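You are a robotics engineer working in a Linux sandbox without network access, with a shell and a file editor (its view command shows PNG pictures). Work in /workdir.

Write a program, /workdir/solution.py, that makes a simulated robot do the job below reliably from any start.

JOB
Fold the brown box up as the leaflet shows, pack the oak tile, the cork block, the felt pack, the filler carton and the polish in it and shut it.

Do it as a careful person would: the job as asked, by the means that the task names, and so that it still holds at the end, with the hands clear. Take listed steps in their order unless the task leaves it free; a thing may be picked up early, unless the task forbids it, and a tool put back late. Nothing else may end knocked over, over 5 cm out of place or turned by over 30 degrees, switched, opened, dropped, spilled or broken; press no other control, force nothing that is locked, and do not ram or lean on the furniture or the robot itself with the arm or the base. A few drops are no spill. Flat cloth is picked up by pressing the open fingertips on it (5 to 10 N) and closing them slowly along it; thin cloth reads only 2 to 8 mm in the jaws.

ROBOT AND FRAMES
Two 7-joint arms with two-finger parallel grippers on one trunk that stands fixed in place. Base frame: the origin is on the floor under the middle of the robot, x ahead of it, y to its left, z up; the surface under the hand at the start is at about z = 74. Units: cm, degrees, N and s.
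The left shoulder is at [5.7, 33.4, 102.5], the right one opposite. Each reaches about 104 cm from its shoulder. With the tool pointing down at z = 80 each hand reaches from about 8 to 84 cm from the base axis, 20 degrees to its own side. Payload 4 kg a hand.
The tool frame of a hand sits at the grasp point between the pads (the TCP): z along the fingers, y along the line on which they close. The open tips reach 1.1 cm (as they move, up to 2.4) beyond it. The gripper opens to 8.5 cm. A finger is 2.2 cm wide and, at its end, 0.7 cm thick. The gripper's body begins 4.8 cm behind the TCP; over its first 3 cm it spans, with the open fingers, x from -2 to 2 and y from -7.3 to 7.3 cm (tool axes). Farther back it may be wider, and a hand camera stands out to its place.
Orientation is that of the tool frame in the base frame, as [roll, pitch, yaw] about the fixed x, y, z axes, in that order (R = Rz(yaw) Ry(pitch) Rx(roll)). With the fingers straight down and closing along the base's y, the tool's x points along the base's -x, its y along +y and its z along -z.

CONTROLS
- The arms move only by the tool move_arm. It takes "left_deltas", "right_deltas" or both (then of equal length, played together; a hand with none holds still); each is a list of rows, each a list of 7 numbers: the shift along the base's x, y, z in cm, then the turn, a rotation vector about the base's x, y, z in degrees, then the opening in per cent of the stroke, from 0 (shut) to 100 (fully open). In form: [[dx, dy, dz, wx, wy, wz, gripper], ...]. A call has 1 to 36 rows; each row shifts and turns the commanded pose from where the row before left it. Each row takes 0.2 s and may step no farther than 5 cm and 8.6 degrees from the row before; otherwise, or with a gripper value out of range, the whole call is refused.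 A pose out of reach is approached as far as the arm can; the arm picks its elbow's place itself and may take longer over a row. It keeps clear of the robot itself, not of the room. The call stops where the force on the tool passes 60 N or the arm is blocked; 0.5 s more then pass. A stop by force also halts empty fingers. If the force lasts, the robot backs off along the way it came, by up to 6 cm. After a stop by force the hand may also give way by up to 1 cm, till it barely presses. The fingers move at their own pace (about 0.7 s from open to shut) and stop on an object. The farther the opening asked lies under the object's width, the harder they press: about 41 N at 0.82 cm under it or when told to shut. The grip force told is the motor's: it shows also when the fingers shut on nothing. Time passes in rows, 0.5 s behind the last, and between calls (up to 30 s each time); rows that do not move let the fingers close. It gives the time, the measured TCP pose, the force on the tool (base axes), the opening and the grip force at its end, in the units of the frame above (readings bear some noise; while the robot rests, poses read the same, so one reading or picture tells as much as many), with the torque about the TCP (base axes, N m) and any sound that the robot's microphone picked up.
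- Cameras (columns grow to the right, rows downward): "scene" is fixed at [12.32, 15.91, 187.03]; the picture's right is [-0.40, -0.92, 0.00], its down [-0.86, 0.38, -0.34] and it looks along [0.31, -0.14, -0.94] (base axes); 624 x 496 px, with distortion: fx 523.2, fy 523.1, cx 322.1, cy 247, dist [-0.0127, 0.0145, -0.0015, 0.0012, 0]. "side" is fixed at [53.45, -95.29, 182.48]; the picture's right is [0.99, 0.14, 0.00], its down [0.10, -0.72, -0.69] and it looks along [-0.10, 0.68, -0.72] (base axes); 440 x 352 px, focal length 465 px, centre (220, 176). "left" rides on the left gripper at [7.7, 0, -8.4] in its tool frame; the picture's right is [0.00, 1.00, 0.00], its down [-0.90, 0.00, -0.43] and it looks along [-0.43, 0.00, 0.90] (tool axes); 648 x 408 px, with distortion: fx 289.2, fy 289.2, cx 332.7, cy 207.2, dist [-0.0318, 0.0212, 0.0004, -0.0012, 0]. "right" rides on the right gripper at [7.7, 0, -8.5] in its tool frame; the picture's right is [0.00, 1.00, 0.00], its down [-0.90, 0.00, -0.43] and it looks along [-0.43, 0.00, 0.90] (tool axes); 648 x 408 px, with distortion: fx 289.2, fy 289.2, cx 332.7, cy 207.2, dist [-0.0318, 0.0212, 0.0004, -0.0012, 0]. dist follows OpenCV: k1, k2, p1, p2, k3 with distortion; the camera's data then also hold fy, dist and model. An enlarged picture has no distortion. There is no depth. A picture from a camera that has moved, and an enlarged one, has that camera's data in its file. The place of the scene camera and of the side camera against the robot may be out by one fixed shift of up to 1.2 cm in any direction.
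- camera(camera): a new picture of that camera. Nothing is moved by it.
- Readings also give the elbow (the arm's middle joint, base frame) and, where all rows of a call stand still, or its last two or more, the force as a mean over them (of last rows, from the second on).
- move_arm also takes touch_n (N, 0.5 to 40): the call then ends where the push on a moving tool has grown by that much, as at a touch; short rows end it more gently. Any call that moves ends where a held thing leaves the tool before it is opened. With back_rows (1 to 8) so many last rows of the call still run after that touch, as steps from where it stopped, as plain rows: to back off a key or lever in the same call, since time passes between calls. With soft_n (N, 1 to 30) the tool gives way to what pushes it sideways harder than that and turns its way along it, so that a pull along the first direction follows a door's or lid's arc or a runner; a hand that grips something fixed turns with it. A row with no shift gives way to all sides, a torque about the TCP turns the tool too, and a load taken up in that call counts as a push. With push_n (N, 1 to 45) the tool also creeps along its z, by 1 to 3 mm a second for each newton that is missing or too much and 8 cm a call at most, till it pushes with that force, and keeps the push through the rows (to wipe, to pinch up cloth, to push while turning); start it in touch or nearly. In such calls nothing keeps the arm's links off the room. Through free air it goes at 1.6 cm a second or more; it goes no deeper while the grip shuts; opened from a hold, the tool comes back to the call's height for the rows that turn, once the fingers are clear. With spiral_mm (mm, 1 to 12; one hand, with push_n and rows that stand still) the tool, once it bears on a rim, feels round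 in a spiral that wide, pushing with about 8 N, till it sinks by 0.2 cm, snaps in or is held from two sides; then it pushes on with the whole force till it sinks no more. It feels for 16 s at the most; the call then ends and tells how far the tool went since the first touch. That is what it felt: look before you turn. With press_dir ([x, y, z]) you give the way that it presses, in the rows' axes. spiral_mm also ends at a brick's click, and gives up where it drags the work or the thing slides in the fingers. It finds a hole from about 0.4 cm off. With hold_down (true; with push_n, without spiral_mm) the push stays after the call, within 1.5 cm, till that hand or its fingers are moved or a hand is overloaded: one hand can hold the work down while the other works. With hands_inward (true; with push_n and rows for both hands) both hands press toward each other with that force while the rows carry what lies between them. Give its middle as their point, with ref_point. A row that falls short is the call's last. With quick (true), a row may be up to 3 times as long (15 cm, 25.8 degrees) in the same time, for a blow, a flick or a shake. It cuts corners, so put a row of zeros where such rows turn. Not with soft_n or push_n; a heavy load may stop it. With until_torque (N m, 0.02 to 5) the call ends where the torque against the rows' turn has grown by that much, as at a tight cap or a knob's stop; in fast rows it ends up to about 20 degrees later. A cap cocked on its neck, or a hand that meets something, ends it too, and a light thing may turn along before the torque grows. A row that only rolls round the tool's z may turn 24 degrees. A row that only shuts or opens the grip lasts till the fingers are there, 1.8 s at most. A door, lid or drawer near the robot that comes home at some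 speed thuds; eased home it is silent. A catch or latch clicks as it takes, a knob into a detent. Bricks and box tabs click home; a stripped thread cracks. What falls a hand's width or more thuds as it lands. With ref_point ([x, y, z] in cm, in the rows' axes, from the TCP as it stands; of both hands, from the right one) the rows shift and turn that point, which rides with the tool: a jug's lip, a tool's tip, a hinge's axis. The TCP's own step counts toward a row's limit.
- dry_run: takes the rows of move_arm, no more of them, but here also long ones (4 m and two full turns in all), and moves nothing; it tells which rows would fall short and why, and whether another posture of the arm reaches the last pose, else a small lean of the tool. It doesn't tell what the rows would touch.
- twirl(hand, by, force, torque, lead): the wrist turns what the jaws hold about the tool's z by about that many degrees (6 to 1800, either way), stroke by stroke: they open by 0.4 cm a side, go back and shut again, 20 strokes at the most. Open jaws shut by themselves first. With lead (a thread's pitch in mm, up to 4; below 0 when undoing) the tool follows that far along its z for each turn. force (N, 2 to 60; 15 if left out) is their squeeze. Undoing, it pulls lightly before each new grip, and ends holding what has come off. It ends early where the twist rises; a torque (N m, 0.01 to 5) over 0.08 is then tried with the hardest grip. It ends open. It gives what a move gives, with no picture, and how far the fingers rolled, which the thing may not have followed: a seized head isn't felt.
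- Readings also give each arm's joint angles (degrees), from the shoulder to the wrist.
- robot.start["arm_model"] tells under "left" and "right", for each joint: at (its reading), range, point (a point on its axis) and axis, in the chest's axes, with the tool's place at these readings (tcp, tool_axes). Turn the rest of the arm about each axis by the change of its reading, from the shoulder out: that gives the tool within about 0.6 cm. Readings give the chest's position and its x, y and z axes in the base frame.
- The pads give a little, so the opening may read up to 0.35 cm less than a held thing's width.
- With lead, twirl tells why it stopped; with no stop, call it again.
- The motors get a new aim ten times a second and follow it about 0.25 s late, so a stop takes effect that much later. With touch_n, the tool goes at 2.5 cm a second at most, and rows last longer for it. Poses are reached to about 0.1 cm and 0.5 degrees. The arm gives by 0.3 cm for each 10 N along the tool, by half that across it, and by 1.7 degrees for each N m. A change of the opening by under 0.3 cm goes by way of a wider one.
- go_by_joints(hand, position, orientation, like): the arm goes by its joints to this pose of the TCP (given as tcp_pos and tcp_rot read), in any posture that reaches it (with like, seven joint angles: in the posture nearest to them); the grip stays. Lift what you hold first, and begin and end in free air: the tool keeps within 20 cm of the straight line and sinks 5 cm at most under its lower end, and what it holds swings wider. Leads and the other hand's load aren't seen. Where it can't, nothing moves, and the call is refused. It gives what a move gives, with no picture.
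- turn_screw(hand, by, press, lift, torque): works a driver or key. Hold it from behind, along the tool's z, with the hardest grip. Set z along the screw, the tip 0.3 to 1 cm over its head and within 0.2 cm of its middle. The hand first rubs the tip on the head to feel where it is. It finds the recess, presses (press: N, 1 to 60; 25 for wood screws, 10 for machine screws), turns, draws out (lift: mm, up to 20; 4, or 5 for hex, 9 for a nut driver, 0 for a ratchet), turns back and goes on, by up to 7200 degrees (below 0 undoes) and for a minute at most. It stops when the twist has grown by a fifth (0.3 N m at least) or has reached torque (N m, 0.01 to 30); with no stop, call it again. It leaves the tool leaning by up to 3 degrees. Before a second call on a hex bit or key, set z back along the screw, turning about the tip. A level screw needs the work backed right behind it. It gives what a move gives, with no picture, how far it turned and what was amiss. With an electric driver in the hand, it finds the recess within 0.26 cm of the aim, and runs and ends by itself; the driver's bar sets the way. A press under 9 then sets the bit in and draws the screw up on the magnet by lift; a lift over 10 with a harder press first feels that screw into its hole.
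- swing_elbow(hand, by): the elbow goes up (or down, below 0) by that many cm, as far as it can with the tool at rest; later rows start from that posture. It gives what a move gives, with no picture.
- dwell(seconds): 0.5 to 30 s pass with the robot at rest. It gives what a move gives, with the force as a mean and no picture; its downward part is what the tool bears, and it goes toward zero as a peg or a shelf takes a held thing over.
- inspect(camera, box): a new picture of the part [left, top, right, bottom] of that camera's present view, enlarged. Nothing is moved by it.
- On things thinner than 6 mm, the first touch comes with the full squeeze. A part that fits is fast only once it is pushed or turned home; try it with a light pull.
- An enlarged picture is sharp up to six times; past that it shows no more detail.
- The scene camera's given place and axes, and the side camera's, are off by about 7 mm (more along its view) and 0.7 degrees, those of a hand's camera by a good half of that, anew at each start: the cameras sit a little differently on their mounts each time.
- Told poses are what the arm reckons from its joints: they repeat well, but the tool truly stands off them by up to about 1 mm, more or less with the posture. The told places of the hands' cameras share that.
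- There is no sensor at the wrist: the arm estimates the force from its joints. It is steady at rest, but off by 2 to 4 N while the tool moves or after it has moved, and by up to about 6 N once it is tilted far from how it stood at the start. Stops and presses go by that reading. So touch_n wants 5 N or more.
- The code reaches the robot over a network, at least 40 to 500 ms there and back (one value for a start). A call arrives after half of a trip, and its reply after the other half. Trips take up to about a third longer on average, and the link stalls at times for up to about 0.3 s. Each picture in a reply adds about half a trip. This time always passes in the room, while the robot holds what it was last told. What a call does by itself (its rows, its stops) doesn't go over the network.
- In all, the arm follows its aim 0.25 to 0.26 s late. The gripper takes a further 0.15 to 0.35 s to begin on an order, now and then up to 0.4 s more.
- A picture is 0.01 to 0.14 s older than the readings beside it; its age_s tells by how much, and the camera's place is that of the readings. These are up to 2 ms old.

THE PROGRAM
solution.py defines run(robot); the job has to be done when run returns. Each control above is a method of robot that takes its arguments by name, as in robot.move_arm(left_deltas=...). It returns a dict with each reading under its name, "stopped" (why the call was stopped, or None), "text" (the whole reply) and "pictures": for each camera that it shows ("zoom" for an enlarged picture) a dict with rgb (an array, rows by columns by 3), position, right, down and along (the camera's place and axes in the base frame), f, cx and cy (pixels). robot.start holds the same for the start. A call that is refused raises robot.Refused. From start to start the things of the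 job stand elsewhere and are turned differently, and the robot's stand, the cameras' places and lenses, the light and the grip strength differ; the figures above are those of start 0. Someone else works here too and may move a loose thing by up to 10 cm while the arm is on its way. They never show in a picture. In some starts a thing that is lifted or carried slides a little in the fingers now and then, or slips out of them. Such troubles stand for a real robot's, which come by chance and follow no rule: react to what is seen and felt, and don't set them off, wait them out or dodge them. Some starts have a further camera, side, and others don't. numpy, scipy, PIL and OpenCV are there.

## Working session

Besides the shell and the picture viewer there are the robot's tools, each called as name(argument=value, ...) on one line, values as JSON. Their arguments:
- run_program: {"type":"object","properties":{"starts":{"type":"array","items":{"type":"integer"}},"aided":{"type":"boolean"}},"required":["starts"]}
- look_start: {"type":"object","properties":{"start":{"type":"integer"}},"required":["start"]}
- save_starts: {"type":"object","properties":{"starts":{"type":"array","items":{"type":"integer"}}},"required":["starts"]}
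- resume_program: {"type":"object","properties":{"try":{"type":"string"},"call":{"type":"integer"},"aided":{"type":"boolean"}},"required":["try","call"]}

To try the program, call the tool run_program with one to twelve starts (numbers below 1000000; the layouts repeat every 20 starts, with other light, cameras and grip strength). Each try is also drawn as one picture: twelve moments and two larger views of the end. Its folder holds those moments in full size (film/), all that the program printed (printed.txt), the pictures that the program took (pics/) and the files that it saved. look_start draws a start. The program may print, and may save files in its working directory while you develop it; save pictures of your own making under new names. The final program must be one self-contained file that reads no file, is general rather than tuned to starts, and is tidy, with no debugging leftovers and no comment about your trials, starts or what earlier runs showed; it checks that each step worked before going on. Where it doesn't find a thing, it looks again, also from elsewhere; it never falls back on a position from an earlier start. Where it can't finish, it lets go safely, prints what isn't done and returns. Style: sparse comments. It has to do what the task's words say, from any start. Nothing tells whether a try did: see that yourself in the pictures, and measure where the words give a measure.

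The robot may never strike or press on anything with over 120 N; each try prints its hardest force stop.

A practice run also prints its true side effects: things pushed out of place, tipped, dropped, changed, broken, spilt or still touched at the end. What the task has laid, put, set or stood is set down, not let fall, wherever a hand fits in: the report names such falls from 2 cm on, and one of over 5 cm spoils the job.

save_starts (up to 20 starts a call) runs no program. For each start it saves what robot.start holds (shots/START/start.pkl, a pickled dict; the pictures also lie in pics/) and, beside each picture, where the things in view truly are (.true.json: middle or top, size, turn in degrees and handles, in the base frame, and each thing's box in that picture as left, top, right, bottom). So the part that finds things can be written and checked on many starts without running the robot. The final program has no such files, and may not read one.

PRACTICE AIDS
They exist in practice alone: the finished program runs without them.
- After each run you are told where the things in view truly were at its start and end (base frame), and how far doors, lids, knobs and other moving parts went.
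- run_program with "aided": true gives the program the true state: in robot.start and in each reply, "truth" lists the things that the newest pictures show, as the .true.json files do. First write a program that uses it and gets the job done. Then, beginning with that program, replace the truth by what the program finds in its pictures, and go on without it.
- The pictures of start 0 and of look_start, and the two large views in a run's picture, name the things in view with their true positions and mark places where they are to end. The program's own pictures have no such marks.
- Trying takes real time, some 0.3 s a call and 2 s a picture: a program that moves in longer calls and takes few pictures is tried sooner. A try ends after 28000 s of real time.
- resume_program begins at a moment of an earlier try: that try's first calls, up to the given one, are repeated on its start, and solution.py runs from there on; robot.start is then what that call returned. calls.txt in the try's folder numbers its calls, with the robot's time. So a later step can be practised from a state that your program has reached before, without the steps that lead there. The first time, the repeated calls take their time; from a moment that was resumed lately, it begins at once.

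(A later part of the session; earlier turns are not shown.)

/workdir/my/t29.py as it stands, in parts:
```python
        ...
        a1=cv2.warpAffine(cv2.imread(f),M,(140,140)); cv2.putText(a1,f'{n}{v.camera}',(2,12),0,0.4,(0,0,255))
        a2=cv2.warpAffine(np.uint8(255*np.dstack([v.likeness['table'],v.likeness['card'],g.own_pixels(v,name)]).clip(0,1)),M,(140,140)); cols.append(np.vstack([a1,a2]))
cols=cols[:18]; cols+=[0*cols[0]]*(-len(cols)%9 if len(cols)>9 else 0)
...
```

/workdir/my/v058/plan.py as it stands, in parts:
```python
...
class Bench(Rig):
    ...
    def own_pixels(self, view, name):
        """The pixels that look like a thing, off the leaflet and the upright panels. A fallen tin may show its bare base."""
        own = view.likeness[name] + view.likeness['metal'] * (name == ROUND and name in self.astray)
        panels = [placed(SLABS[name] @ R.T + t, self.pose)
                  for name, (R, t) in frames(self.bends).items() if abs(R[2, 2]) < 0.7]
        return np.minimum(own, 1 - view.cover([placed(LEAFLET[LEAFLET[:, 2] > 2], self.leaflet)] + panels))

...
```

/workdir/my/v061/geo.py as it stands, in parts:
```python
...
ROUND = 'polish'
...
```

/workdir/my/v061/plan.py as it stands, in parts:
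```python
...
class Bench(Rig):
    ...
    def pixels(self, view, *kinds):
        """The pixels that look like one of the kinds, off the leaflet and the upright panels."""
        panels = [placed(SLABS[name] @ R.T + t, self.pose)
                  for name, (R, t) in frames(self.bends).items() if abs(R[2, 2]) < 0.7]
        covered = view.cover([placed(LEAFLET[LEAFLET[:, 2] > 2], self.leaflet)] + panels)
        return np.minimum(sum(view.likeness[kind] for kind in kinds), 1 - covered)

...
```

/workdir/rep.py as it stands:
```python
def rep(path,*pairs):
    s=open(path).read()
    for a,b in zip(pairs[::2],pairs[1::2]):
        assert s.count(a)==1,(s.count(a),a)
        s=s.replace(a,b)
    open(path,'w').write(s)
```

run_program(starts=[1000,1001,1003,1006,1008,1010,1015,1017], aided=true)

```text
start 1000: the program ran to its end; ended at 886 s after 452 calls; force stops 0; side effects: none; picture: runs/061_start1000/film.png
truly, at the start (base frame, cm): brown box middle [49.1, 3.0, 74.1], turned -19.0 degrees; oak tile middle [72.7, 48.7, 74.9], turned 90.0 degrees; brown box inside top [49.2, 3.2, 74.3], turned -19.0 degrees; cork block middle [42.5, 42.2, 74.9], turned 64.0 degrees; felt pack middle [41.7, -38.6, 74.9], turned -134.0 degrees; filler carton middle [40.6, -24.7, 74.8], turned -48.0 degrees; polish middle [30.2, -24.5, 74.9], turned 159.0 degrees; brown box inner wall middle [43.1, -14.6, 74.1], turned to 0.0 degrees (shut 90.0, open 0.0); brown box wall top middle [44.0, -12.1, 74.1], turned to 0.0 degrees (shut 90.0, open 0.0); brown box front wall middle [44.9, -9.4, 74.1], turned to -0.0 degrees (shut 90.0, open 0.0); brown box left lid wing middle [46.5, 31.4, 74.1], turned to 0.0 degrees (shut 90.0, open 0.0); brown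 box left back ear middle [41.4, 19.4, 74.1], turned to 0.0 degrees (shut 90.0, open 0.0); brown box lid middle [57.4, 27.4, 74.1], turned to 0.0 degrees (shut 90.0, open 0.0); brown box right front ear middle [56.8, -13.6, 74.1], turned to -0.0 degrees (shut 90.0, open 0.0); brown box left front ear middle [32.9, -5.5, 74.1], turned to -0.0 degrees (shut 90.0, open 0.0); brown box back wall middle [53.4, 15.4, 74.1], turned to -0.0 degrees (shut 90.0, open 0.0)
truly, at the end (base frame, cm): brown box middle [49.0, 2.9, 74.1], turned -19.0 degrees; oak tile middle [46.0, 8.2, 75.2], turned 71.0 degrees; brown box inside top [49.1, 3.1, 74.3], turned -19.0 degrees; cork block middle [47.8, -0.7, 75.2], turned -109.0 degrees; felt pack middle [42.7, 1.6, 75.2], turned 161.0 degrees; filler carton middle [54.1, 5.9, 75.1], turned 161.0 degrees; polish middle [53.3, -1.9, 75.2], turned -108.0 degrees; brown box wall top middle [45.7, -6.9, 79.0], turned to 94.0 degrees (shut 90.0, open 0.0); brown box right front ear middle [52.5, -9.2, 76.6], turned to 89.6 degrees (shut 90.0, open 0.0); brown box lid flap middle [45.9, -6.1, 76.9], turned to 86.8 degrees (shut 90.0, open 0.0); brown box front wall middle [45.6, -7.2, 76.6], turned to 89.4 degrees (shut 90.0, open 0.0); brown box inner wall middle [45.8, -6.5, 76.6], turned to 85.2 degrees (shut 90.0, open 0.0); brown box lid middle [49.2, 3.6, 79.0], turned to 92.8 degrees (shut 90.0, open 0.0); brown box right lid wing middle [58.2, 0.2, 77.1], turned to 92.4 degrees (shut 90.0, open 0.0); brown box right side middle [58.6, -0.4, 76.6], turned to 90.3 degrees (shut 90.0, open 0.0); brown box back wall middle [52.5, 13.1, 76.6], turned to 87.4 degrees (shut 90.0, open 0.0)
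truly, parts that move: brown box inner wall turns from 90 (shut) to 0 (open) degrees: 0 at the start, -0.8 to 109.7 on the way, 85.2 at the end; brown box wall top turns from 90 (shut) to 0 (open) degrees: 0 at the start, 0 to 97.8 on the way, 94 at the end; brown box front wall turns from 90 (shut) to 0 (open) degrees: -0 at the start, -0 to 90.8 on the way, 89.4 at the end; brown box left lid wing turns from 90 (shut) to 0 (open) degrees: 0 at the start, 0 to 157.8 on the way, 92.7 at the end; brown box left back ear turns from 90 (shut) to 0 (open) degrees: 0 at the start, -74.7 to 163.5 on the way, 89.5 at the end; brown box lid turns from 90 (shut) to 0 (open) degrees: 0 at the start, -1.6 to 92.8 on the way, 92.8 at the end; brown box right front ear turns from 90 (shut) to 0 (open) degrees: -0 at the start, -77.5 to 163.4 on the way, 89.6 at the end; brown box left front ear turns from 90 (shut) to 0 (open) degrees: -0 at the start, -74.8 to 165.1 on the way, 89.6 at the end
DROP #212 oak  [5.2,43,0.9] tilt 0
Could not pack the oak tile: x
DROP #256 cork [-18.3,33.8,0.9] tilt 0
Could not pack the cork block: x
DROP #302 felt [2.3,-25.1,1.9] tilt 18
Could not pack the felt pack: x
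DROP #344 fill [0.8,-28.6,0.8] tilt 0
Could not pack the filler carton: x
DROP #387 poli [-0.8,-15.5,0.9] tilt 0
Could not pack the polish: x
PACKED [-0.2,-0,1.2] [0.1,-0.3,1.2] [0,-0,1.2] [-0.3,0,1.1] [0,0.1,1.2]
DONE #452 t886 cpu215

start 1001: the program ran to its end; ended at 1004 s after 476 calls; force stops 0; side effects: none; picture: runs/061_start1001/film.png
truly, at the start (base frame, cm): brown box middle [55.3, -22.0, 74.1], turned -7.0 degrees; oak tile middle [73.5, 34.9, 74.9], turned 96.0 degrees; brown box inside top [55.4, -21.8, 74.3], turned -7.0 degrees; cork block middle [58.6, 29.9, 74.9], turned -173.0 degrees; felt pack middle [56.9, -53.2, 74.9], turned -126.0 degrees; filler carton middle [65.6, -56.8, 74.8], turned 85.0 degrees; polish middle [44.9, -49.2, 74.9], turned -78.0 degrees; brown box inner wall middle [53.1, -40.5, 74.1], turned to 0.0 degrees (shut 90.0, open 0.0); brown box wall top middle [53.5, -37.8, 74.1], turned to 0.0 degrees (shut 90.0, open 0.0); brown box front wall middle [53.8, -35.0, 74.1], turned to -0.0 degrees (shut 90.0, open 0.0); brown box left front ear middle [41.3, -33.7, 74.1], turned to -0.0 degrees (shut 90.0, open 0.0); brown box left lid wing middle [46.8, 5.3, 74.1], turned to 0.0 degrees (shut 90.0, open 0.0); brown box left back ear middle [44.4, -7.5, 74.1], turned to 0.0 degrees (shut 90.0, open 0.0); brown box right front ear middle [66.3, -36.6, 74.1], turned to -0.0 degrees (shut 90.0, open 0.0); brown box left side middle [42.8, -20.5, 74.1], turned to 0.0 degrees (shut 90.0, open 0.0); brown box lid middle [58.4, 3.5, 74.1], turned to 0.0 degrees (shut 90.0, open 0.0)
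truly, at the end (base frame, cm): brown box middle [54.8, -22.1, 74.1], turned -8.0 degrees; oak tile middle [50.9, -17.4, 75.2], turned 82.0 degrees; brown box inside top [54.8, -21.9, 74.3], turned -8.0 degrees; cork block middle [54.3, -26.0, 75.2], turned -98.0 degrees; felt pack middle [48.8, -24.7, 75.2], turned 173.0 degrees; filler carton middle [59.4, -18.3, 75.1], turned -8.0 degrees; polish middle [59.8, -26.2, 75.2], turned -93.0 degrees; brown box wall top middle [53.5, -32.4, 79.0], turned to 94.0 degrees (shut 90.0, open 0.0); brown box lid flap middle [53.6, -31.5, 76.9], turned to 86.7 degrees (shut 90.0, open 0.0); brown box front wall middle [53.4, -32.7, 76.6], turned to 89.4 degrees (shut 90.0, open 0.0); brown box inner wall middle [53.5, -32.0, 76.6], turned to 85.2 degrees (shut 90.0, open 0.0); brown box lid middle [54.9, -21.4, 79.0], turned to 93.0 degrees (shut 90.0, open 0.0); brown box left front ear middle [46.3, -31.4, 76.6], turned to 89.6 degrees (shut 90.0, open 0.0); brown box right front ear middle [60.6, -33.3, 76.6], turned to 89.6 degrees (shut 90.0, open 0.0); brown box back wall middle [56.2, -11.4, 76.6], turned to 87.4 degrees (shut 90.0, open 0.0); brown box left lid wing middle [45.3, -20.4, 77.0], turned to 91.6 degrees (shut 90.0, open 0.0)
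truly, parts that move: brown box inner wall turns from 90 (shut) to 0 (open) degrees: 0 at the start, -0.8 to 109.1 on the way, 85.2 at the end; brown box wall top turns from 90 (shut) to 0 (open) degrees: 0 at the start, 0 to 98.2 on the way, 94 at the end; brown box front wall turns from 90 (shut) to 0 (open) degrees: -0 at the start, -0 to 90.8 on the way, 89.4 at the end; brown box left front ear turns from 90 (shut) to 0 (open) degrees: -0 at the start, -73.2 to 164.6 on the way, 89.6 at the end; brown box left lid wing turns from 90 (shut) to 0 (open) degrees: 0 at the start, 0 to 155.5 on the way, 91.6 at the end; brown box left back ear turns from 90 (shut) to 0 (open) degrees: 0 at the start, -73.1 to 164.4 on the way, 93.1 at the end; brown box right front ear turns from 90 (shut) to 0 (open) degrees: -0 at the start, -75.3 to 163.1 on the way, 89.6 at the end; brown box left side turns from 90 (shut) to 0 (open) degrees: 0 at the start, 0 to 159.2 on the way, 90.5 at the end
Could not pack the oak tile: the fingers have met something on their way down
DROP #227 oak  [8.4,53,0.9] tilt 0
Could not pack the oak tile: x
DROP #270 cork [-2.4,42.5,0.9] tilt 0
Could not pack the cork block: x
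DROP #324 felt [3.5,-25,0.9] tilt 0
Could not pack the felt pack: x
DROP #370 fill [9.9,-15.5,0.8] tilt 0
Could not pack the filler carton: x
DROP #414 poli [1.6,-18.5,0.9] tilt 180
Could not pack the polish: x
PACKED [-0.1,0,1.2] [0,-0.4,1.2] [-0.1,-0.1,1.2] [-0.1,-0.1,1.1] [0,-0.1,1.2]
DONE #476 t1003 cpu226

start 1003: the program ran to its end; ended at 1070 s after 454 calls; force stops 0; side effects: none; picture: runs/061_start1003/film.png
truly, at the start (base frame, cm): brown box middle [47.6, -5.7, 74.1], turned -17.0 degrees; oak tile middle [75.3, 39.3, 74.9], turned 30.0 degrees; brown box inside top [47.7, -5.6, 74.3], turned -17.0 degrees; cork block middle [42.1, 40.5, 74.9], turned 159.0 degrees; felt pack middle [36.0, -44.4, 74.9], turned 15.0 degrees; filler carton middle [54.7, -41.6, 74.8], turned -138.0 degrees; polish middle [34.1, -32.1, 74.9], turned -92.0 degrees; brown box lid middle [55.3, 18.8, 74.1], turned to 0.0 degrees (shut 90.0, open 0.0); brown box back wall middle [51.6, 6.8, 74.1], turned to -0.0 degrees (shut 90.0, open 0.0); brown box left lid wing middle [44.3, 22.6, 74.1], turned to 0.0 degrees (shut 90.0, open 0.0); brown box inner wall middle [42.0, -23.5, 74.1], turned to 0.0 degrees (shut 90.0, open 0.0); brown box left back ear middle [39.5, 10.5, 74.1], turned to 0.0 degrees (shut 90.0, open 0.0); brown box wall top middle [42.9, -20.9, 74.1], turned to 0.0 degrees (shut 90.0, open 0.0); brown box right lid wing middle [66.5, 15.6, 74.1], turned to 0.0 degrees (shut 90.0, open 0.0); brown box front wall middle [43.7, -18.3, 74.1], turned to -0.0 degrees (shut 90.0, open 0.0); brown box lid flap middle [59.0, 30.4, 74.1], turned to 0.0 degrees (shut 90.0, open 0.0)
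truly, at the end (base frame, cm): brown box middle [47.5, -6.2, 74.1], turned -17.0 degrees; oak tile middle [44.4, -1.0, 75.2], turned 73.0 degrees; brown box inside top [47.5, -6.1, 74.3], turned -17.0 degrees; cork block middle [46.4, -9.7, 75.2], turned 73.0 degrees; felt pack middle [40.8, -7.7, 75.2], turned -107.0 degrees; filler carton middle [52.7, -3.2, 75.1], turned 163.0 degrees; polish middle [51.7, -10.9, 75.2], turned 179.0 degrees; brown box wall top middle [44.5, -16.1, 79.0], turned to 94.0 degrees (shut 90.0, open 0.0); brown box lid flap middle [44.7, -15.3, 76.6], turned to 86.1 degrees (shut 90.0, open 0.0); brown box front wall middle [44.4, -16.4, 76.6], turned to 89.4 degrees (shut 90.0, open 0.0); brown box inner wall middle [44.6, -15.8, 76.6], turned to 85.1 degrees (shut 90.0, open 0.0); brown box lid middle [47.7, -5.5, 78.8], turned to 93.6 degrees (shut 90.0, open 0.0); brown box left front ear middle [37.6, -14.0, 76.6], turned to 89.6 degrees (shut 90.0, open 0.0); brown box right front ear middle [51.4, -18.2, 76.6], turned to 89.6 degrees (shut 90.0, open 0.0); brown box back wall middle [50.6, 4.1, 76.6], turned to 87.5 degrees (shut 90.0, open 0.0); brown box left lid wing middle [38.4, -3.0, 76.9], turned to 92.1 degrees (shut 90.0, open 0.0)
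truly, parts that move: brown box lid turns from 90 (shut) to 0 (open) degrees: 0 at the start, -1.7 to 93.6 on the way, 93.6 at the end; brown box back wall turns from 90 (shut) to 0 (open) degrees: -0 at the start, -0.2 to 90.6 on the way, 87.5 at the end; brown box left lid wing turns from 90 (shut) to 0 (open) degrees: 0 at the start, 0 to 156.4 on the way, 92.1 at the end; brown box inner wall turns from 90 (shut) to 0 (open) degrees: 0 at the start, -0.5 to 109.4 on the way, 85.1 at the end; brown box left back ear turns from 90 (shut) to 0 (open) degrees: 0 at the start, -75.6 to 163 on the way, 92.8 at the end; brown box wall top turns from 90 (shut) to 0 (open) degrees: 0 at the start, 0 to 98.4 on the way, 94 at the end; brown box right lid wing turns from 90 (shut) to 0 (open) degrees: 0 at the start, 0 to 158 on the way, 93 at the end; brown box front wall turns from 90 (shut) to 0 (open) degrees: -0 at the start, -0 to 90.8 on the way, 89.4 at the end
DROP #214 oak  [11.1,44.5,0.9] tilt 0
Could not pack the oak tile: x
DROP #260 cork [-14.9,33.3,0.9] tilt 0
Could not pack the cork block: x
DROP #306 felt [0,-35.7,0.9] tilt 0
Could not pack the felt pack: x
DROP #349 fill [13.5,-20.6,0.8] tilt 0
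Could not pack the filler carton: x
DROP #391 poli [-4.9,-27.3,0.9] tilt 0
Could not pack the polish: x
PACKED [-0.1,0,1.2] [-0,-0.2,1.2] [-0.4,-0.1,1.2] [-0.1,-0,1.1] [-0.1,0,1.2]
DONE #454 t1068 cpu201

start 1006: the program ran to its end; ended at 999 s after 474 calls; force stops 0; side effects: none; picture: runs/061_start1006/film.png
truly, at the start (base frame, cm): brown box middle [56.0, 3.6, 74.1], turned -7.0 degrees; oak tile middle [70.5, 50.8, 74.9], turned 162.0 degrees; brown box inside top [56.0, 3.8, 74.3], turned -7.0 degrees; cork block middle [50.4, 53.1, 74.9], turned 1.0 degrees; felt pack middle [41.2, -23.9, 74.9], turned -175.0 degrees; filler carton middle [61.7, -33.3, 74.8], turned -79.0 degrees; polish middle [43.1, -35.5, 74.9], turned -130.0 degrees; brown box inner wall middle [53.7, -14.9, 74.1], turned to 0.0 degrees (shut 90.0, open 0.0); brown box wall top middle [54.0, -12.1, 74.1], turned to 0.0 degrees (shut 90.0, open 0.0); brown box front wall middle [54.4, -9.4, 74.1], turned to -0.0 degrees (shut 90.0, open 0.0); brown box left front ear middle [41.8, -7.9, 74.1], turned to -0.0 degrees (shut 90.0, open 0.0); brown box right front ear middle [66.9, -11.1, 74.1], turned to -0.0 degrees (shut 90.0, open 0.0); brown box left back ear middle [45.2, 18.2, 74.1], turned to 0.0 degrees (shut 90.0, open 0.0); brown box left lid wing middle [47.8, 31.0, 74.1], turned to 0.0 degrees (shut 90.0, open 0.0); brown box back wall middle [57.7, 16.7, 74.1], turned to -0.0 degrees (shut 90.0, open 0.0); brown box lid middle [59.3, 29.2, 74.1], turned to 0.0 degrees (shut 90.0, open 0.0)
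truly, at the end (base frame, cm): brown box middle [55.9, 3.2, 74.1], turned -8.0 degrees; brown box inside top [55.9, 3.3, 74.3], turned -8.0 degrees; cork block middle [55.4, -0.6, 75.2], turned -97.0 degrees; felt pack middle [49.5, 0.8, 75.2], turned 83.0 degrees; filler carton middle [60.5, 7.0, 75.1], turned 172.0 degrees; polish middle [61.0, -0.8, 75.2], turned -36.0 degrees; brown box wall top middle [54.5, -7.1, 79.0], turned to 93.4 degrees (shut 90.0, open 0.0); brown box lid flap middle [54.6, -6.3, 76.9], turned to 86.7 degrees (shut 90.0, open 0.0); brown box front wall middle [54.5, -7.4, 76.6], turned to 89.4 degrees (shut 90.0, open 0.0); brown box inner wall middle [54.6, -6.7, 76.6], turned to 85.8 degrees (shut 90.0, open 0.0); brown box lid middle [56.0, 3.9, 79.0], turned to 93.0 degrees (shut 90.0, open 0.0); brown box left front ear middle [47.4, -6.1, 76.6], turned to 89.6 degrees (shut 90.0, open 0.0); brown box right front ear middle [61.7, -8.0, 76.6], turned to 89.6 degrees (shut 90.0, open 0.0); brown box back wall middle [57.3, 13.8, 76.6], turned to 87.5 degrees (shut 90.0, open 0.0); brown box left lid wing middle [46.4, 4.8, 77.0], turned to 91.2 degrees (shut 90.0, open 0.0); brown box right lid wing middle [65.5, 2.3, 77.0], turned to 92.0 degrees (shut 90.0, open 0.0)
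truly, parts that move: brown box inner wall turns from 90 (shut) to 0 (open) degrees: 0 at the start, -1.6 to 109 on the way, 85.8 at the end; brown box wall top turns from 90 (shut) to 0 (open) degrees: 0 at the start, -1.5 to 98.4 on the way, 93.4 at the end; brown box front wall turns from 90 (shut) to 0 (open) degrees: -0 at the start, -0 to 90.9 on the way, 89.4 at the end; brown box left front ear turns from 90 (shut) to 0 (open) degrees: -0 at the start, -73.9 to 163.5 on the way, 89.6 at the end; brown box right front ear turns from 90 (shut) to 0 (open) degrees: -0 at the start, -73.8 to 165.2 on the way, 89.6 at the end; brown box left back ear turns from 90 (shut) to 0 (open) degrees: 0 at the start, -73.9 to 162.6 on the way, 92.1 at the end; brown box left lid wing turns from 90 (shut) to 0 (open) degrees: 0 at the start, 0 to 154.9 on the way, 91.2 at the end; brown box back wall turns from 90 (shut) to 0 (open) degrees: -0 at the start, -0.2 to 90.6 on the way, 87.5 at the end
Could not raise the front wall: the front wall is bent by only 0 degrees
DROP #232 oak  [7.3,46,0.9] tilt 0
Could not pack the oak tile: x
DROP #276 cork [-10.4,42.6,0.9] tilt 0
Could not pack the cork block: x
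DROP #327 felt [-9.8,-21.9,0.9] tilt 0
Could not pack the felt pack: x
DROP #369 fill [10.4,-31.9,0.8] tilt 0
Could not pack the filler carton: x
DROP #413 poli [-7.6,-40.3,0.9] tilt 0
Could not pack the polish: x
PACKED [-0.1,-0,1.2] [0.1,-0.3,1.2] [-0.4,0.1,1.2] [-0,-0.1,1.1] [0,0,1.2]
DONE #474 t998 cpu207

start 1008: the program ran to its end; ended at 1022 s after 467 calls; force stops 0; side effects: none; picture: runs/061_start1008/film.png
truly, at the start (base frame, cm): brown box middle [48.7, -6.7, 74.1], turned -21.0 degrees; oak tile middle [40.8, 34.7, 74.9], turned -125.0 degrees; brown box inside top [48.8, -6.5, 74.3], turned -21.0 degrees; cork block middle [61.7, 44.0, 74.9], turned 39.0 degrees; felt pack middle [48.3, -37.4, 74.9], turned 89.0 degrees; filler carton middle [60.5, -35.5, 74.8], turned 6.0 degrees; polish middle [56.9, -48.4, 74.9], turned 11.0 degrees; brown box back wall middle [53.5, 5.6, 74.1], turned to -0.0 degrees (shut 90.0, open 0.0); brown box lid middle [58.1, 17.3, 74.1], turned to 0.0 degrees (shut 90.0, open 0.0); brown box left lid wing middle [47.4, 21.9, 74.1], turned to 0.0 degrees (shut 90.0, open 0.0); brown box left back ear middle [41.8, 10.1, 74.1], turned to 0.0 degrees (shut 90.0, open 0.0); brown box right lid wing middle [69.1, 13.4, 74.1], turned to 0.0 degrees (shut 90.0, open 0.0); brown box right back ear middle [65.2, 0.9, 74.1], turned to 0.0 degrees (shut 90.0, open 0.0); brown box inner wall middle [41.9, -24.0, 74.1], turned to 0.0 degrees (shut 90.0, open 0.0); brown box wall top middle [42.9, -21.5, 74.1], turned to 0.0 degrees (shut 90.0, open 0.0); brown box front wall middle [43.9, -18.9, 74.1], turned to -0.0 degrees (shut 90.0, open 0.0)
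truly, at the end (base frame, cm): brown box middle [48.7, -6.9, 74.1], turned -22.0 degrees; oak tile middle [46.3, -1.7, 75.2], turned 69.0 degrees; brown box inside top [48.8, -6.8, 74.3], turned -22.0 degrees; cork block middle [47.3, -10.5, 75.2], turned -111.0 degrees; felt pack middle [42.4, -8.0, 75.2], turned 158.0 degrees; filler carton middle [54.2, -4.3, 75.1], turned -21.0 degrees; polish middle [52.7, -12.0, 75.2], turned 149.0 degrees; brown box wall top middle [44.9, -16.5, 79.0], turned to 93.7 degrees (shut 90.0, open 0.0); brown box lid flap middle [45.2, -15.8, 76.8], turned to 86.5 degrees (shut 90.0, open 0.0); brown box inner wall middle [45.0, -16.2, 76.6], turned to 85.4 degrees (shut 90.0, open 0.0); brown box front wall middle [44.7, -16.9, 76.6], turned to 89.4 degrees (shut 90.0, open 0.0); brown box lid middle [49.0, -6.3, 78.9], turned to 93.1 degrees (shut 90.0, open 0.0); brown box left front ear middle [38.2, -13.8, 76.6], turned to 89.6 degrees (shut 90.0, open 0.0); brown box right front ear middle [51.6, -19.2, 76.6], turned to 89.6 degrees (shut 90.0, open 0.0); brown box back wall middle [52.8, 3.0, 76.6], turned to 87.5 degrees (shut 90.0, open 0.0); brown box left lid wing middle [40.0, -3.0, 77.0], turned to 92.7 degrees (shut 90.0, open 0.0)
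truly, parts that move: brown box back wall turns from 90 (shut) to 0 (open) degrees: -0 at the start, -0.2 to 90.6 on the way, 87.5 at the end; brown box lid turns from 90 (shut) to 0 (open) degrees: 0 at the start, -1.7 to 93.1 on the way, 93.1 at the end; brown box left lid wing turns from 90 (shut) to 0 (open) degrees: 0 at the start, 0 to 157.5 on the way, 92.7 at the end; brown box left back ear turns from 90 (shut) to 0 (open) degrees: 0 at the start, -75.6 to 164.3 on the way, 93 at the end; brown box right lid wing turns from 90 (shut) to 0 (open) degrees: 0 at the start, 0 to 157.5 on the way, 92.7 at the end; brown box right back ear turns from 90 (shut) to 0 (open) degrees: 0 at the start, -76.7 to 163.7 on the way, 89.5 at the end; brown box inner wall turns from 90 (shut) to 0 (open) degrees: 0 at the start, -0.6 to 109.3 on the way, 85.4 at the end; brown box wall top turns from 90 (shut) to 0 (open) degrees: 0 at the start, 0 to 98.4 on the way, 93.7 at the end
DROP #210 oak  [-11.1,16,2.2] tilt 90
Could not pack the oak tile: x
DROP #265 cork [-6.3,48.8,0.9] tilt 0
Could not pack the cork block: x
DROP #314 felt [6.4,-21.3,0.9] tilt 0
Could not pack the felt pack: x
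DROP #357 fill [21.6,-22.1,0.8] tilt 0
Could not pack the filler carton: x
DROP #399 poli [18.7,-26.5,0.9] tilt 0
Could not pack the polish: x
PACKED [0.2,-0.1,1.2] [0.1,-0.4,1.2] [0.2,-0,1.2] [-0,-0,1.1] [0.1,0.1,1.2]
DONE #467 t1020 cpu218

start 1010: the program ran to its end; ended at 1036 s after 522 calls; force stops 0; side effects: none; picture: runs/061_start1010/film.png
truly, at the start (base frame, cm): brown box middle [62.4, -5.6, 74.1], turned -16.0 degrees; oak tile middle [71.0, 39.7, 74.9], turned 44.0 degrees; brown box inside top [62.5, -5.5, 74.3], turned -16.0 degrees; cork block middle [57.6, 42.8, 74.9], turned -31.0 degrees; felt pack middle [62.8, -36.8, 74.9], turned 60.0 degrees; filler carton middle [73.9, -32.9, 74.8], turned -37.0 degrees; polish middle [53.1, -33.4, 74.9], turned -148.0 degrees; brown box left lid wing middle [58.6, 22.6, 74.1], turned to 0.0 degrees (shut 90.0, open 0.0); brown box left back ear middle [54.0, 10.4, 74.1], turned to 0.0 degrees (shut 90.0, open 0.0); brown box inner wall middle [57.2, -23.5, 74.1], turned to 0.0 degrees (shut 90.0, open 0.0); brown box left front ear middle [46.6, -14.8, 74.1], turned to -0.0 degrees (shut 90.0, open 0.0); brown box wall top middle [58.0, -20.9, 74.1], turned to 0.0 degrees (shut 90.0, open 0.0); brown box front wall middle [58.8, -18.2, 74.1], turned to -0.0 degrees (shut 90.0, open 0.0); brown box lid middle [69.7, 19.0, 74.1], turned to 0.0 degrees (shut 90.0, open 0.0); brown box back wall middle [66.1, 7.0, 74.1], turned to -0.0 degrees (shut 90.0, open 0.0); brown box left side middle [50.3, -2.1, 74.1], turned to 0.0 degrees (shut 90.0, open 0.0)
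truly, at the end (base frame, cm): brown box middle [62.0, -6.0, 74.1], turned -16.0 degrees; oak tile middle [59.0, -0.8, 75.2], turned 74.0 degrees; brown box inside top [62.0, -5.8, 74.3], turned -16.0 degrees; cork block middle [60.9, -9.5, 75.2], turned 73.0 degrees; felt pack middle [55.5, -7.5, 75.2], turned -16.0 degrees; filler carton middle [67.1, -2.9, 75.1], turned -17.0 degrees; polish middle [66.4, -10.7, 75.2], turned 141.0 degrees; brown box wall top middle [59.0, -15.9, 79.0], turned to 92.3 degrees (shut 90.0, open 0.0); brown box lid flap middle [59.3, -15.1, 76.7], turned to 86.3 degrees (shut 90.0, open 0.0); brown box inner wall middle [59.1, -15.5, 76.6], turned to 86.9 degrees (shut 90.0, open 0.0); brown box front wall middle [58.9, -16.2, 76.6], turned to 89.4 degrees (shut 90.0, open 0.0); brown box lid middle [62.2, -5.3, 78.9], turned to 93.4 degrees (shut 90.0, open 0.0); brown box left front ear middle [52.1, -13.9, 76.6], turned to 89.6 degrees (shut 90.0, open 0.0); brown box right front ear middle [66.0, -17.9, 76.6], turned to 89.6 degrees (shut 90.0, open 0.0); brown box left back ear middle [57.8, 6.0, 76.6], turned to 89.5 degrees (shut 90.0, open 0.0); brown box back wall middle [65.0, 4.4, 76.6], turned to 87.5 degrees (shut 90.0, open 0.0)
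truly, parts that move: brown box left lid wing turns from 90 (shut) to 0 (open) degrees: 0 at the start, 0 to 154.2 on the way, 90.7 at the end; brown box left back ear turns from 90 (shut) to 0 (open) degrees: 0 at the start, -74.2 to 162.8 on the way, 89.5 at the end; brown box inner wall turns from 90 (shut) to 0 (open) degrees: 0 at the start, -1.5 to 109.8 on the way, 86.9 at the end; brown box left front ear turns from 90 (shut) to 0 (open) degrees: -0 at the start, -74.2 to 164.8 on the way, 89.6 at the end; brown box wall top turns from 90 (shut) to 0 (open) degrees: 0 at the start, 0 to 98.4 on the way, 92.3 at the end; brown box front wall turns from 90 (shut) to 0 (open) degrees: -0 at the start, -0 to 90.8 on the way, 89.4 at the end; brown box lid turns from 90 (shut) to 0 (open) degrees: 0 at the start, -2.3 to 93.4 on the way, 93.4 at the end; brown box back wall turns from 90 (shut) to 0 (open) degrees: -0 at the start, -0.2 to 90.6 on the way, 87.5 at the end
Could not raise the front wall: the front wall is bent by only 0 degrees
Could not fold the far wing up: the far wing is bent by only 4 degrees
DROP #253 oak  [-3.4,29.8,1.2] tilt 0
Could not pack the oak tile: x
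DROP #297 cork [-16.9,42.4,0.9] tilt 0
Could not pack the cork block: x
DROP #342 felt [9.7,-29.6,0.9] tilt 0
Could not pack the felt pack: x
DROP #388 fill [12.9,-11,3.5] tilt 48
Could not pack the filler carton: x
Could not pack the filler carton: it is no longer there
DROP #463 poli [1.7,-18.3,0.9] tilt 0
Could not pack the polish: x
PACKED [0.1,0.1,1.2] [0,-0.3,1.2] [-0.3,-0.1,1.2] [-0.1,-0,1.1] [-0,-0,1.2]
DONE #522 t1035 cpu255

start 1015: the program ran to its end; ended at 957 s after 487 calls; force stops 0; side effects: kit felts was dropped, not set down; felt pack was let fall 6 cm into its place; picture: runs/061_start1015/film.png
truly, at the start (base frame, cm): brown box middle [60.5, 4.5, 74.1], turned -15.0 degrees; oak tile middle [85.9, 46.9, 74.9], turned 46.0 degrees; brown box inside top [60.5, 4.7, 74.3], turned -15.0 degrees; cork block middle [59.5, 51.7, 74.9], turned -89.0 degrees; felt pack middle [54.6, -23.1, 74.9], turned 157.0 degrees; filler carton middle [77.0, -35.9, 74.8], turned 171.0 degrees; polish middle [52.5, -37.7, 74.9], turned 100.0 degrees; brown box left back ear middle [51.7, 20.4, 74.1], turned to 0.0 degrees (shut 90.0, open 0.0); brown box left lid wing middle [56.0, 32.7, 74.1], turned to 0.0 degrees (shut 90.0, open 0.0); brown box left side middle [48.3, 7.8, 74.1], turned to 0.0 degrees (shut 90.0, open 0.0); brown box back wall middle [63.9, 17.2, 74.1], turned to -0.0 degrees (shut 90.0, open 0.0); brown box lid middle [67.1, 29.4, 74.1], turned to 0.0 degrees (shut 90.0, open 0.0); brown box left front ear middle [44.9, -5.0, 74.1], turned to -0.0 degrees (shut 90.0, open 0.0); brown box inner wall middle [55.7, -13.5, 74.1], turned to 0.0 degrees (shut 90.0, open 0.0); brown box wall top middle [56.4,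 -10.9, 74.1], turned to 0.0 degrees (shut 90.0, open 0.0); brown box front wall middle [57.1, -8.2, 74.1], turned to -0.0 degrees (shut 90.0, open 0.0)
truly, at the end (base frame, cm): brown box middle [56.4, -6.3, 74.1], turned -16.0 degrees; oak tile middle [53.2, -1.1, 75.2], turned 74.0 degrees; brown box inside top [56.5, -6.1, 74.3], turned -16.0 degrees; cork block middle [55.4, -9.6, 76.4], turned -106.0 degrees; felt pack middle [53.3, -17.6, 76.7], turned -106.0 degrees; filler carton middle [77.0, -35.9, 74.8], turned 171.0 degrees; polish middle [52.5, -37.7, 74.9], turned 100.0 degrees; brown box left lid wing middle [53.8, 19.6, 81.9], turned to 91.9 degrees (shut 90.0, open 0.0); brown box lid flap middle [66.2, 27.8, 85.1], turned to 22.0 degrees (shut 90.0, open 0.0); brown box wall top middle [53.5, -16.2, 79.0], turned to 94.7 degrees (shut 90.0, open 0.0); brown box lid middle [63.2, 17.4, 79.9], turned to -2.4 degrees (shut 90.0, open 0.0); brown box left front ear middle [46.7, -14.2, 76.5], turned to 89.6 degrees (shut 90.0, open 0.0); brown box front wall middle [53.5, -16.5, 76.6], turned to 89.5 degrees (shut 90.0, open 0.0); brown box inner wall middle [53.7, -15.8, 76.6], turned to 84.5 degrees (shut 90.0, open 0.0); brown box right front ear middle [60.4, -18.2, 76.5], turned to 89.6 degrees (shut 90.0, open 0.0); brown box right lid wing middle [72.3, 14.3, 81.9], turned to 93.8 degrees (shut 90.0, open 0.0)
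truly, parts that move: brown box left back ear turns from 90 (shut) to 0 (open) degrees: 0 at the start, -74.2 to 160.6 on the way, 90.4 at the end; brown box left lid wing turns from 90 (shut) to 0 (open) degrees: 0 at the start, 0 to 155.7 on the way, 91.9 at the end; brown box left side turns from 90 (shut) to 0 (open) degrees: 0 at the start, 0 to 159.5 on the way, 91.2 at the end; brown box back wall turns from 90 (shut) to 0 (open) degrees: -0 at the start, -0.2 to 90.6 on the way, 24.2 at the end; brown box lid turns from 90 (shut) to 0 (open) degrees: 0 at the start, -2.4 to 0.2 on the way, -2.4 at the end; brown box left front ear turns from 90 (shut) to 0 (open) degrees: -0 at the start, -74.3 to 164.1 on the way, 89.6 at the end; brown box inner wall turns from 90 (shut) to 0 (open) degrees: 0 at the start, -1.1 to 109.2 on the way, 84.5 at the end; brown box wall top turns from 90 (shut) to 0 (open) degrees: 0 at the start, -1.3 to 98.9 on the way, 94.7 at the end
Could not fold the near wing up: the near wing is bent by only 0 degrees
DROP #232 oak  [9.4,37.7,0.9] tilt 0
Could not pack the oak tile: x
DROP #281 cork [-18.5,44.7,2.1] tilt 90
Could not pack the cork block: x
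DROP #327 felt [-0,-14.1,2.7] tilt 90
Could not pack the felt pack: x
Could not pack the felt pack: it is no longer there
SHORT #376 left  row 10 (row 10: the arm would meet the other arm; short by 0.5 cm and 0.0 degrees) [9.0, 62.8, -39.5, 69.0, 33.0, 56.8, -122.6]
Could not pack the felt pack: a place is out of reach
SHORT #377 right row 2 (row 2: the arm would meet the other arm; short by 3.0 cm and 0.0 degrees) [4.6, 44.5, -43.0, 70.6, 29.7, 75.9, 28.3]
The right hand did not get clear: a place is out of reach
Could not pack the felt pack: it is not to be seen
Could not pack the felt pack: it is not to be seen
Could not pack the felt pack: it is not to be seen
Could not pack the felt pack: it is not to be seen
FAILED pack the felt pack

start 1017: the program ran to its end; ended at 1010 s after 513 calls; force stops 0; side effects: none; picture: runs/061_start1017/film.png
truly, at the start (base frame, cm): brown box middle [51.1, -6.7, 74.1], turned 9.0 degrees; oak tile middle [48.5, 41.3, 74.9], turned 115.0 degrees; brown box inside top [51.1, -6.6, 74.3], turned 9.0 degrees; cork block middle [60.9, 37.2, 74.9], turned -79.0 degrees; felt pack middle [53.4, -41.5, 74.9], turned 166.0 degrees; filler carton middle [40.4, -53.6, 74.8], turned -27.0 degrees; polish middle [34.0, -31.1, 74.9], turned -18.0 degrees; brown box back wall middle [49.0, 6.2, 74.1], turned to -0.0 degrees (shut 90.0, open 0.0); brown box lid middle [46.9, 18.6, 74.1], turned to 0.0 degrees (shut 90.0, open 0.0); brown box right lid wing middle [58.3, 20.9, 74.1], turned to 0.0 degrees (shut 90.0, open 0.0); brown box right back ear middle [61.4, 8.2, 74.1], turned to 0.0 degrees (shut 90.0, open 0.0); brown box left lid wing middle [35.3, 17.1, 74.1], turned to 0.0 degrees (shut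 90.0, open 0.0); brown box inner wall middle [54.2, -25.1, 74.1], turned to 0.0 degrees (shut 90.0, open 0.0); brown box left back ear middle [36.5, 4.1, 74.1], turned to 0.0 degrees (shut 90.0, open 0.0); brown box lid flap middle [44.9, 30.6, 74.1], turned to 0.0 degrees (shut 90.0, open 0.0); brown box right side middle [63.6, -4.7, 74.1], turned to 0.0 degrees (shut 90.0, open 0.0)
truly, at the end (base frame, cm): brown box middle [52.4, -14.8, 74.1], turned 10.0 degrees; oak tile middle [47.5, -11.3, 75.2], turned 98.0 degrees; brown box inside top [52.4, -14.6, 74.3], turned 10.0 degrees; cork block middle [52.8, -18.1, 75.2], turned 99.0 degrees; felt pack middle [47.2, -18.9, 75.2], turned -171.0 degrees; filler carton middle [55.5, -9.8, 75.1], turned -170.0 degrees; polish middle [58.4, -17.1, 75.2], turned -138.0 degrees; brown box wall top middle [54.2, -25.0, 79.0], turned to 94.0 degrees (shut 90.0, open 0.0); brown box lid flap middle [54.0, -24.1, 76.7], turned to 86.3 degrees (shut 90.0, open 0.0); brown box front wall middle [54.2, -25.3, 76.6], turned to 89.4 degrees (shut 90.0, open 0.0); brown box inner wall middle [54.1, -24.6, 76.6], turned to 85.1 degrees (shut 90.0, open 0.0); brown box lid middle [52.3, -14.1, 78.9], turned to 93.4 degrees (shut 90.0, open 0.0); brown box left front ear middle [47.0, -26.2, 76.6], turned to 89.6 degrees (shut 90.0, open 0.0); brown box right front ear middle [61.3, -23.7, 76.6], turned to 89.6 degrees (shut 90.0, open 0.0); brown box right back ear middle [58.0, -3.3, 76.6], turned to 89.5 degrees (shut 90.0, open 0.0); brown box back wall middle [50.6, -4.1, 76.6], turned to 87.5 degrees (shut 90.0, open 0.0)
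truly, parts that move: brown box back wall turns from 90 (shut) to 0 (open) degrees: -0 at the start, -0.2 to 90.6 on the way, 87.5 at the end; brown box lid turns from 90 (shut) to 0 (open) degrees: 0 at the start, -2.6 to 93.4 on the way, 93.4 at the end; brown box right lid wing turns from 90 (shut) to 0 (open) degrees: 0 at the start, 0 to 161.6 on the way, 94.9 at the end; brown box right back ear turns from 90 (shut) to 0 (open) degrees: 0 at the start, -76.2 to 162.7 on the way, 89.5 at the end; brown box left lid wing turns from 90 (shut) to 0 (open) degrees: 0 at the start, -0.1 to 157.5 on the way, 92.7 at the end; brown box inner wall turns from 90 (shut) to 0 (open) degrees: 0 at the start, -0.8 to 109.2 on the way, 85.1 at the end; brown box left back ear turns from 90 (shut) to 0 (open) degrees: 0 at the start, -74 to 162.8 on the way, 91.7 at the end; brown box lid flap turns from 90 (shut) to 0 (open) degrees: 0 at the start, 0 to 107.5 on the way, 86.3 at the end
Could not fold the near wing up: the near wing is bent by only 0 degrees
DROP #235 oak  [2.5,33.6,1.7] tilt 8
Could not pack the oak tile: x
DROP #279 cork [14.1,34.2,0.9] tilt 0
Could not pack the cork block: x
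DROP #352 felt [-3.5,-16.2,0.9] tilt 180
Could not pack the felt pack: x
DROP #394 fill [-12.9,-26.7,0.8] tilt 0
Could not pack the filler carton: x
Could not pack the polish: it has slipped from the fingers
DROP #455 poli [-18.9,-12.7,0.9] tilt 0
Could not pack the polish: x
PACKED [0.2,0.1,1.2] [-0.1,0.1,1.2] [-0.3,-0,1.2] [-0.3,-0.1,1.1] [-0.1,-0,1.2]
DONE #513 t1009 cpu253
```

```bash
cd /workdir; sed -n '/DROP #327/,/#380/p' runs/061_start1015/log.txt | uniq | sed 's/wt=[^ ]* iw=[^ ]*//; s/err.*fel@/fel@/; s/ F\[[^ ]*\]//g' | cut -c1-140 | sed -n '6,34p'; grep -o "^ [lookMVED]* #[0-9]*" runs/059_start1013/log.txt | tail -32 | head -8 | tr '\n' ' '
```

```text
 look #332 err[0.1,-0.1,-0.4] bw=23/28 Nbe=95/90 no-pol
 plan l c8 [-6,22,18]A(-90;-0,-0) sw32 r9.0 + r c2 [0,-10,18]A(90;-0,-0) sw32 r9.0 gap12.5
 #333 t663 travel l:[-6,22,18] r:[-0,-10.1,17.9] 
 look #336 err[0.1,-0,-0.3] bw=23/28 Nbe=96/90
 plan r c11 [0.6,-16.8,7.6]A(85;8,-25) sw32 r0.6 + l c8 [-6,22,18]A(-90;-0,-0) sw32 r9.0 gap10.4
 #337 t673 travel l:[-6,22,18] r:[0.6,-16.9,7.6] w7.68/0 
 elbow right 51->32.0 q[-31,59,-62,94,32,48,37]
 look #341 fel@[-0.1,-14.1,2.7]t90e[0.1,0.2,0.7]y-11[33.3,10.7,2.6]h1.8 no-pol no-fel
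TROUBLE #341 it is no longer there
 #342 t679 let_go r:[1,-18.1,10.3] w7.68/0 
 #343 t680 let_go l:[-6.1,21.9,21] 
 look #346 err[0.1,0,-0.4] bw=23/28 Nbe=96/90 no-pol
 plan l c15 [0,30,18]A(-90;-0,-0) sw32 r9.0 + r c1 [0,-10,18]A(90;-0,-0) sw32 r9.0 gap19.4
 #347 t685 travel l:[-0,30,18] r:[-0.1,-10,18] 
 look #350 err[0,-0,-0.5] bw=24/28 Nbe=96/90
 plan l c14 [-6,44,18]A(-90;-0,-0) sw32 r9.0 + r c0 [0,-32,18]A(90;-0,-0) sw32 r9.0 gap55.7
 #351 t693 travel l:[-6.1,44,18] r:[-0,-32,18.1] 
 elbow right 18->32.0 q[-20,27,-34,96,17,62,55]
 look #355 err[0.1,-0.1,-0.4] bw=24/28 flap=19/22 Nbe=96/90
 plan l c3 [0,34,18]A(0;-0,-0) sw32 r9.0 + r c3 [0,-22,18]A(0;-0,-0) sw32 r9.0 gap43.0
 #356 t703 travel l:[-0.2,34,18] r:[0.1,-22,18] 
 elbow left 17->32.0 q[-8,48,-19,54,14,80,8]
 elbow right 18->32.0 q[-4,32,-29,87,16,66,-44]
 look #361 err[0.1,-0.1,-0.5] bw=23/28 Nbe=96/90
 plan l c3 [0,30,18]A(90;-0,-0) sw32 r9.0 + r c3 [0,-18,18]A(-90;-0,-0) sw32 r9.0 gap36.4
 #362 t716 travel l:[0,30,17.9] r:[0,-18,18] 
 elbow left 19->32.0 q[-6,47,-22,56,16,79,-87]
 elbow right 16->32.0 q[4,34,-24,83,14,67,-136]
 look #367 err[0.1,-0,-0.4] bw=22/28 flap=18/22 Nbe=96/90 no-pol
 look #414  look #419  look #432  look #437  look #441  look #447  look #453  look #458 
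```

```bash
cd /workdir && sed -n '/look #367/,/#378/p' runs/061_start1015/log.txt | grep "plan\|slide" | cut -c1-130; python3 - <<'E'
from rep import rep
rep('my/t29.py',"g.own_pixels(v,name)","g.pixels(v,name,*['metal']*(name==ROUND))")
E
python3 my/t29.py 061_start1015:336:fe:h 061_start1015:341:fe:h 061_start1015:361:fe:h 061_start1015:367:fe:h 061_start1015:355:fe:s 059_start1009:330:fe:h 059_start1009:340:fe:h 059_start1009:340:fe:s 059_start1013:437:po:h 059_start1013:441:po:s 059_start1013:447:po:h 059_start1013:453:po:h
```

```text
 plan l c1 [0,8,9]A(90;-0,8) sw32 r0.8 + r c5 [0,-10,18]A(90;-0,-0) sw32 r9.0 gap6.2
 #376 t740 slide l:[0.1,0.9,0.4] F[-2,5,11] box[-0.1,-7.1,-0.5,0] 
```

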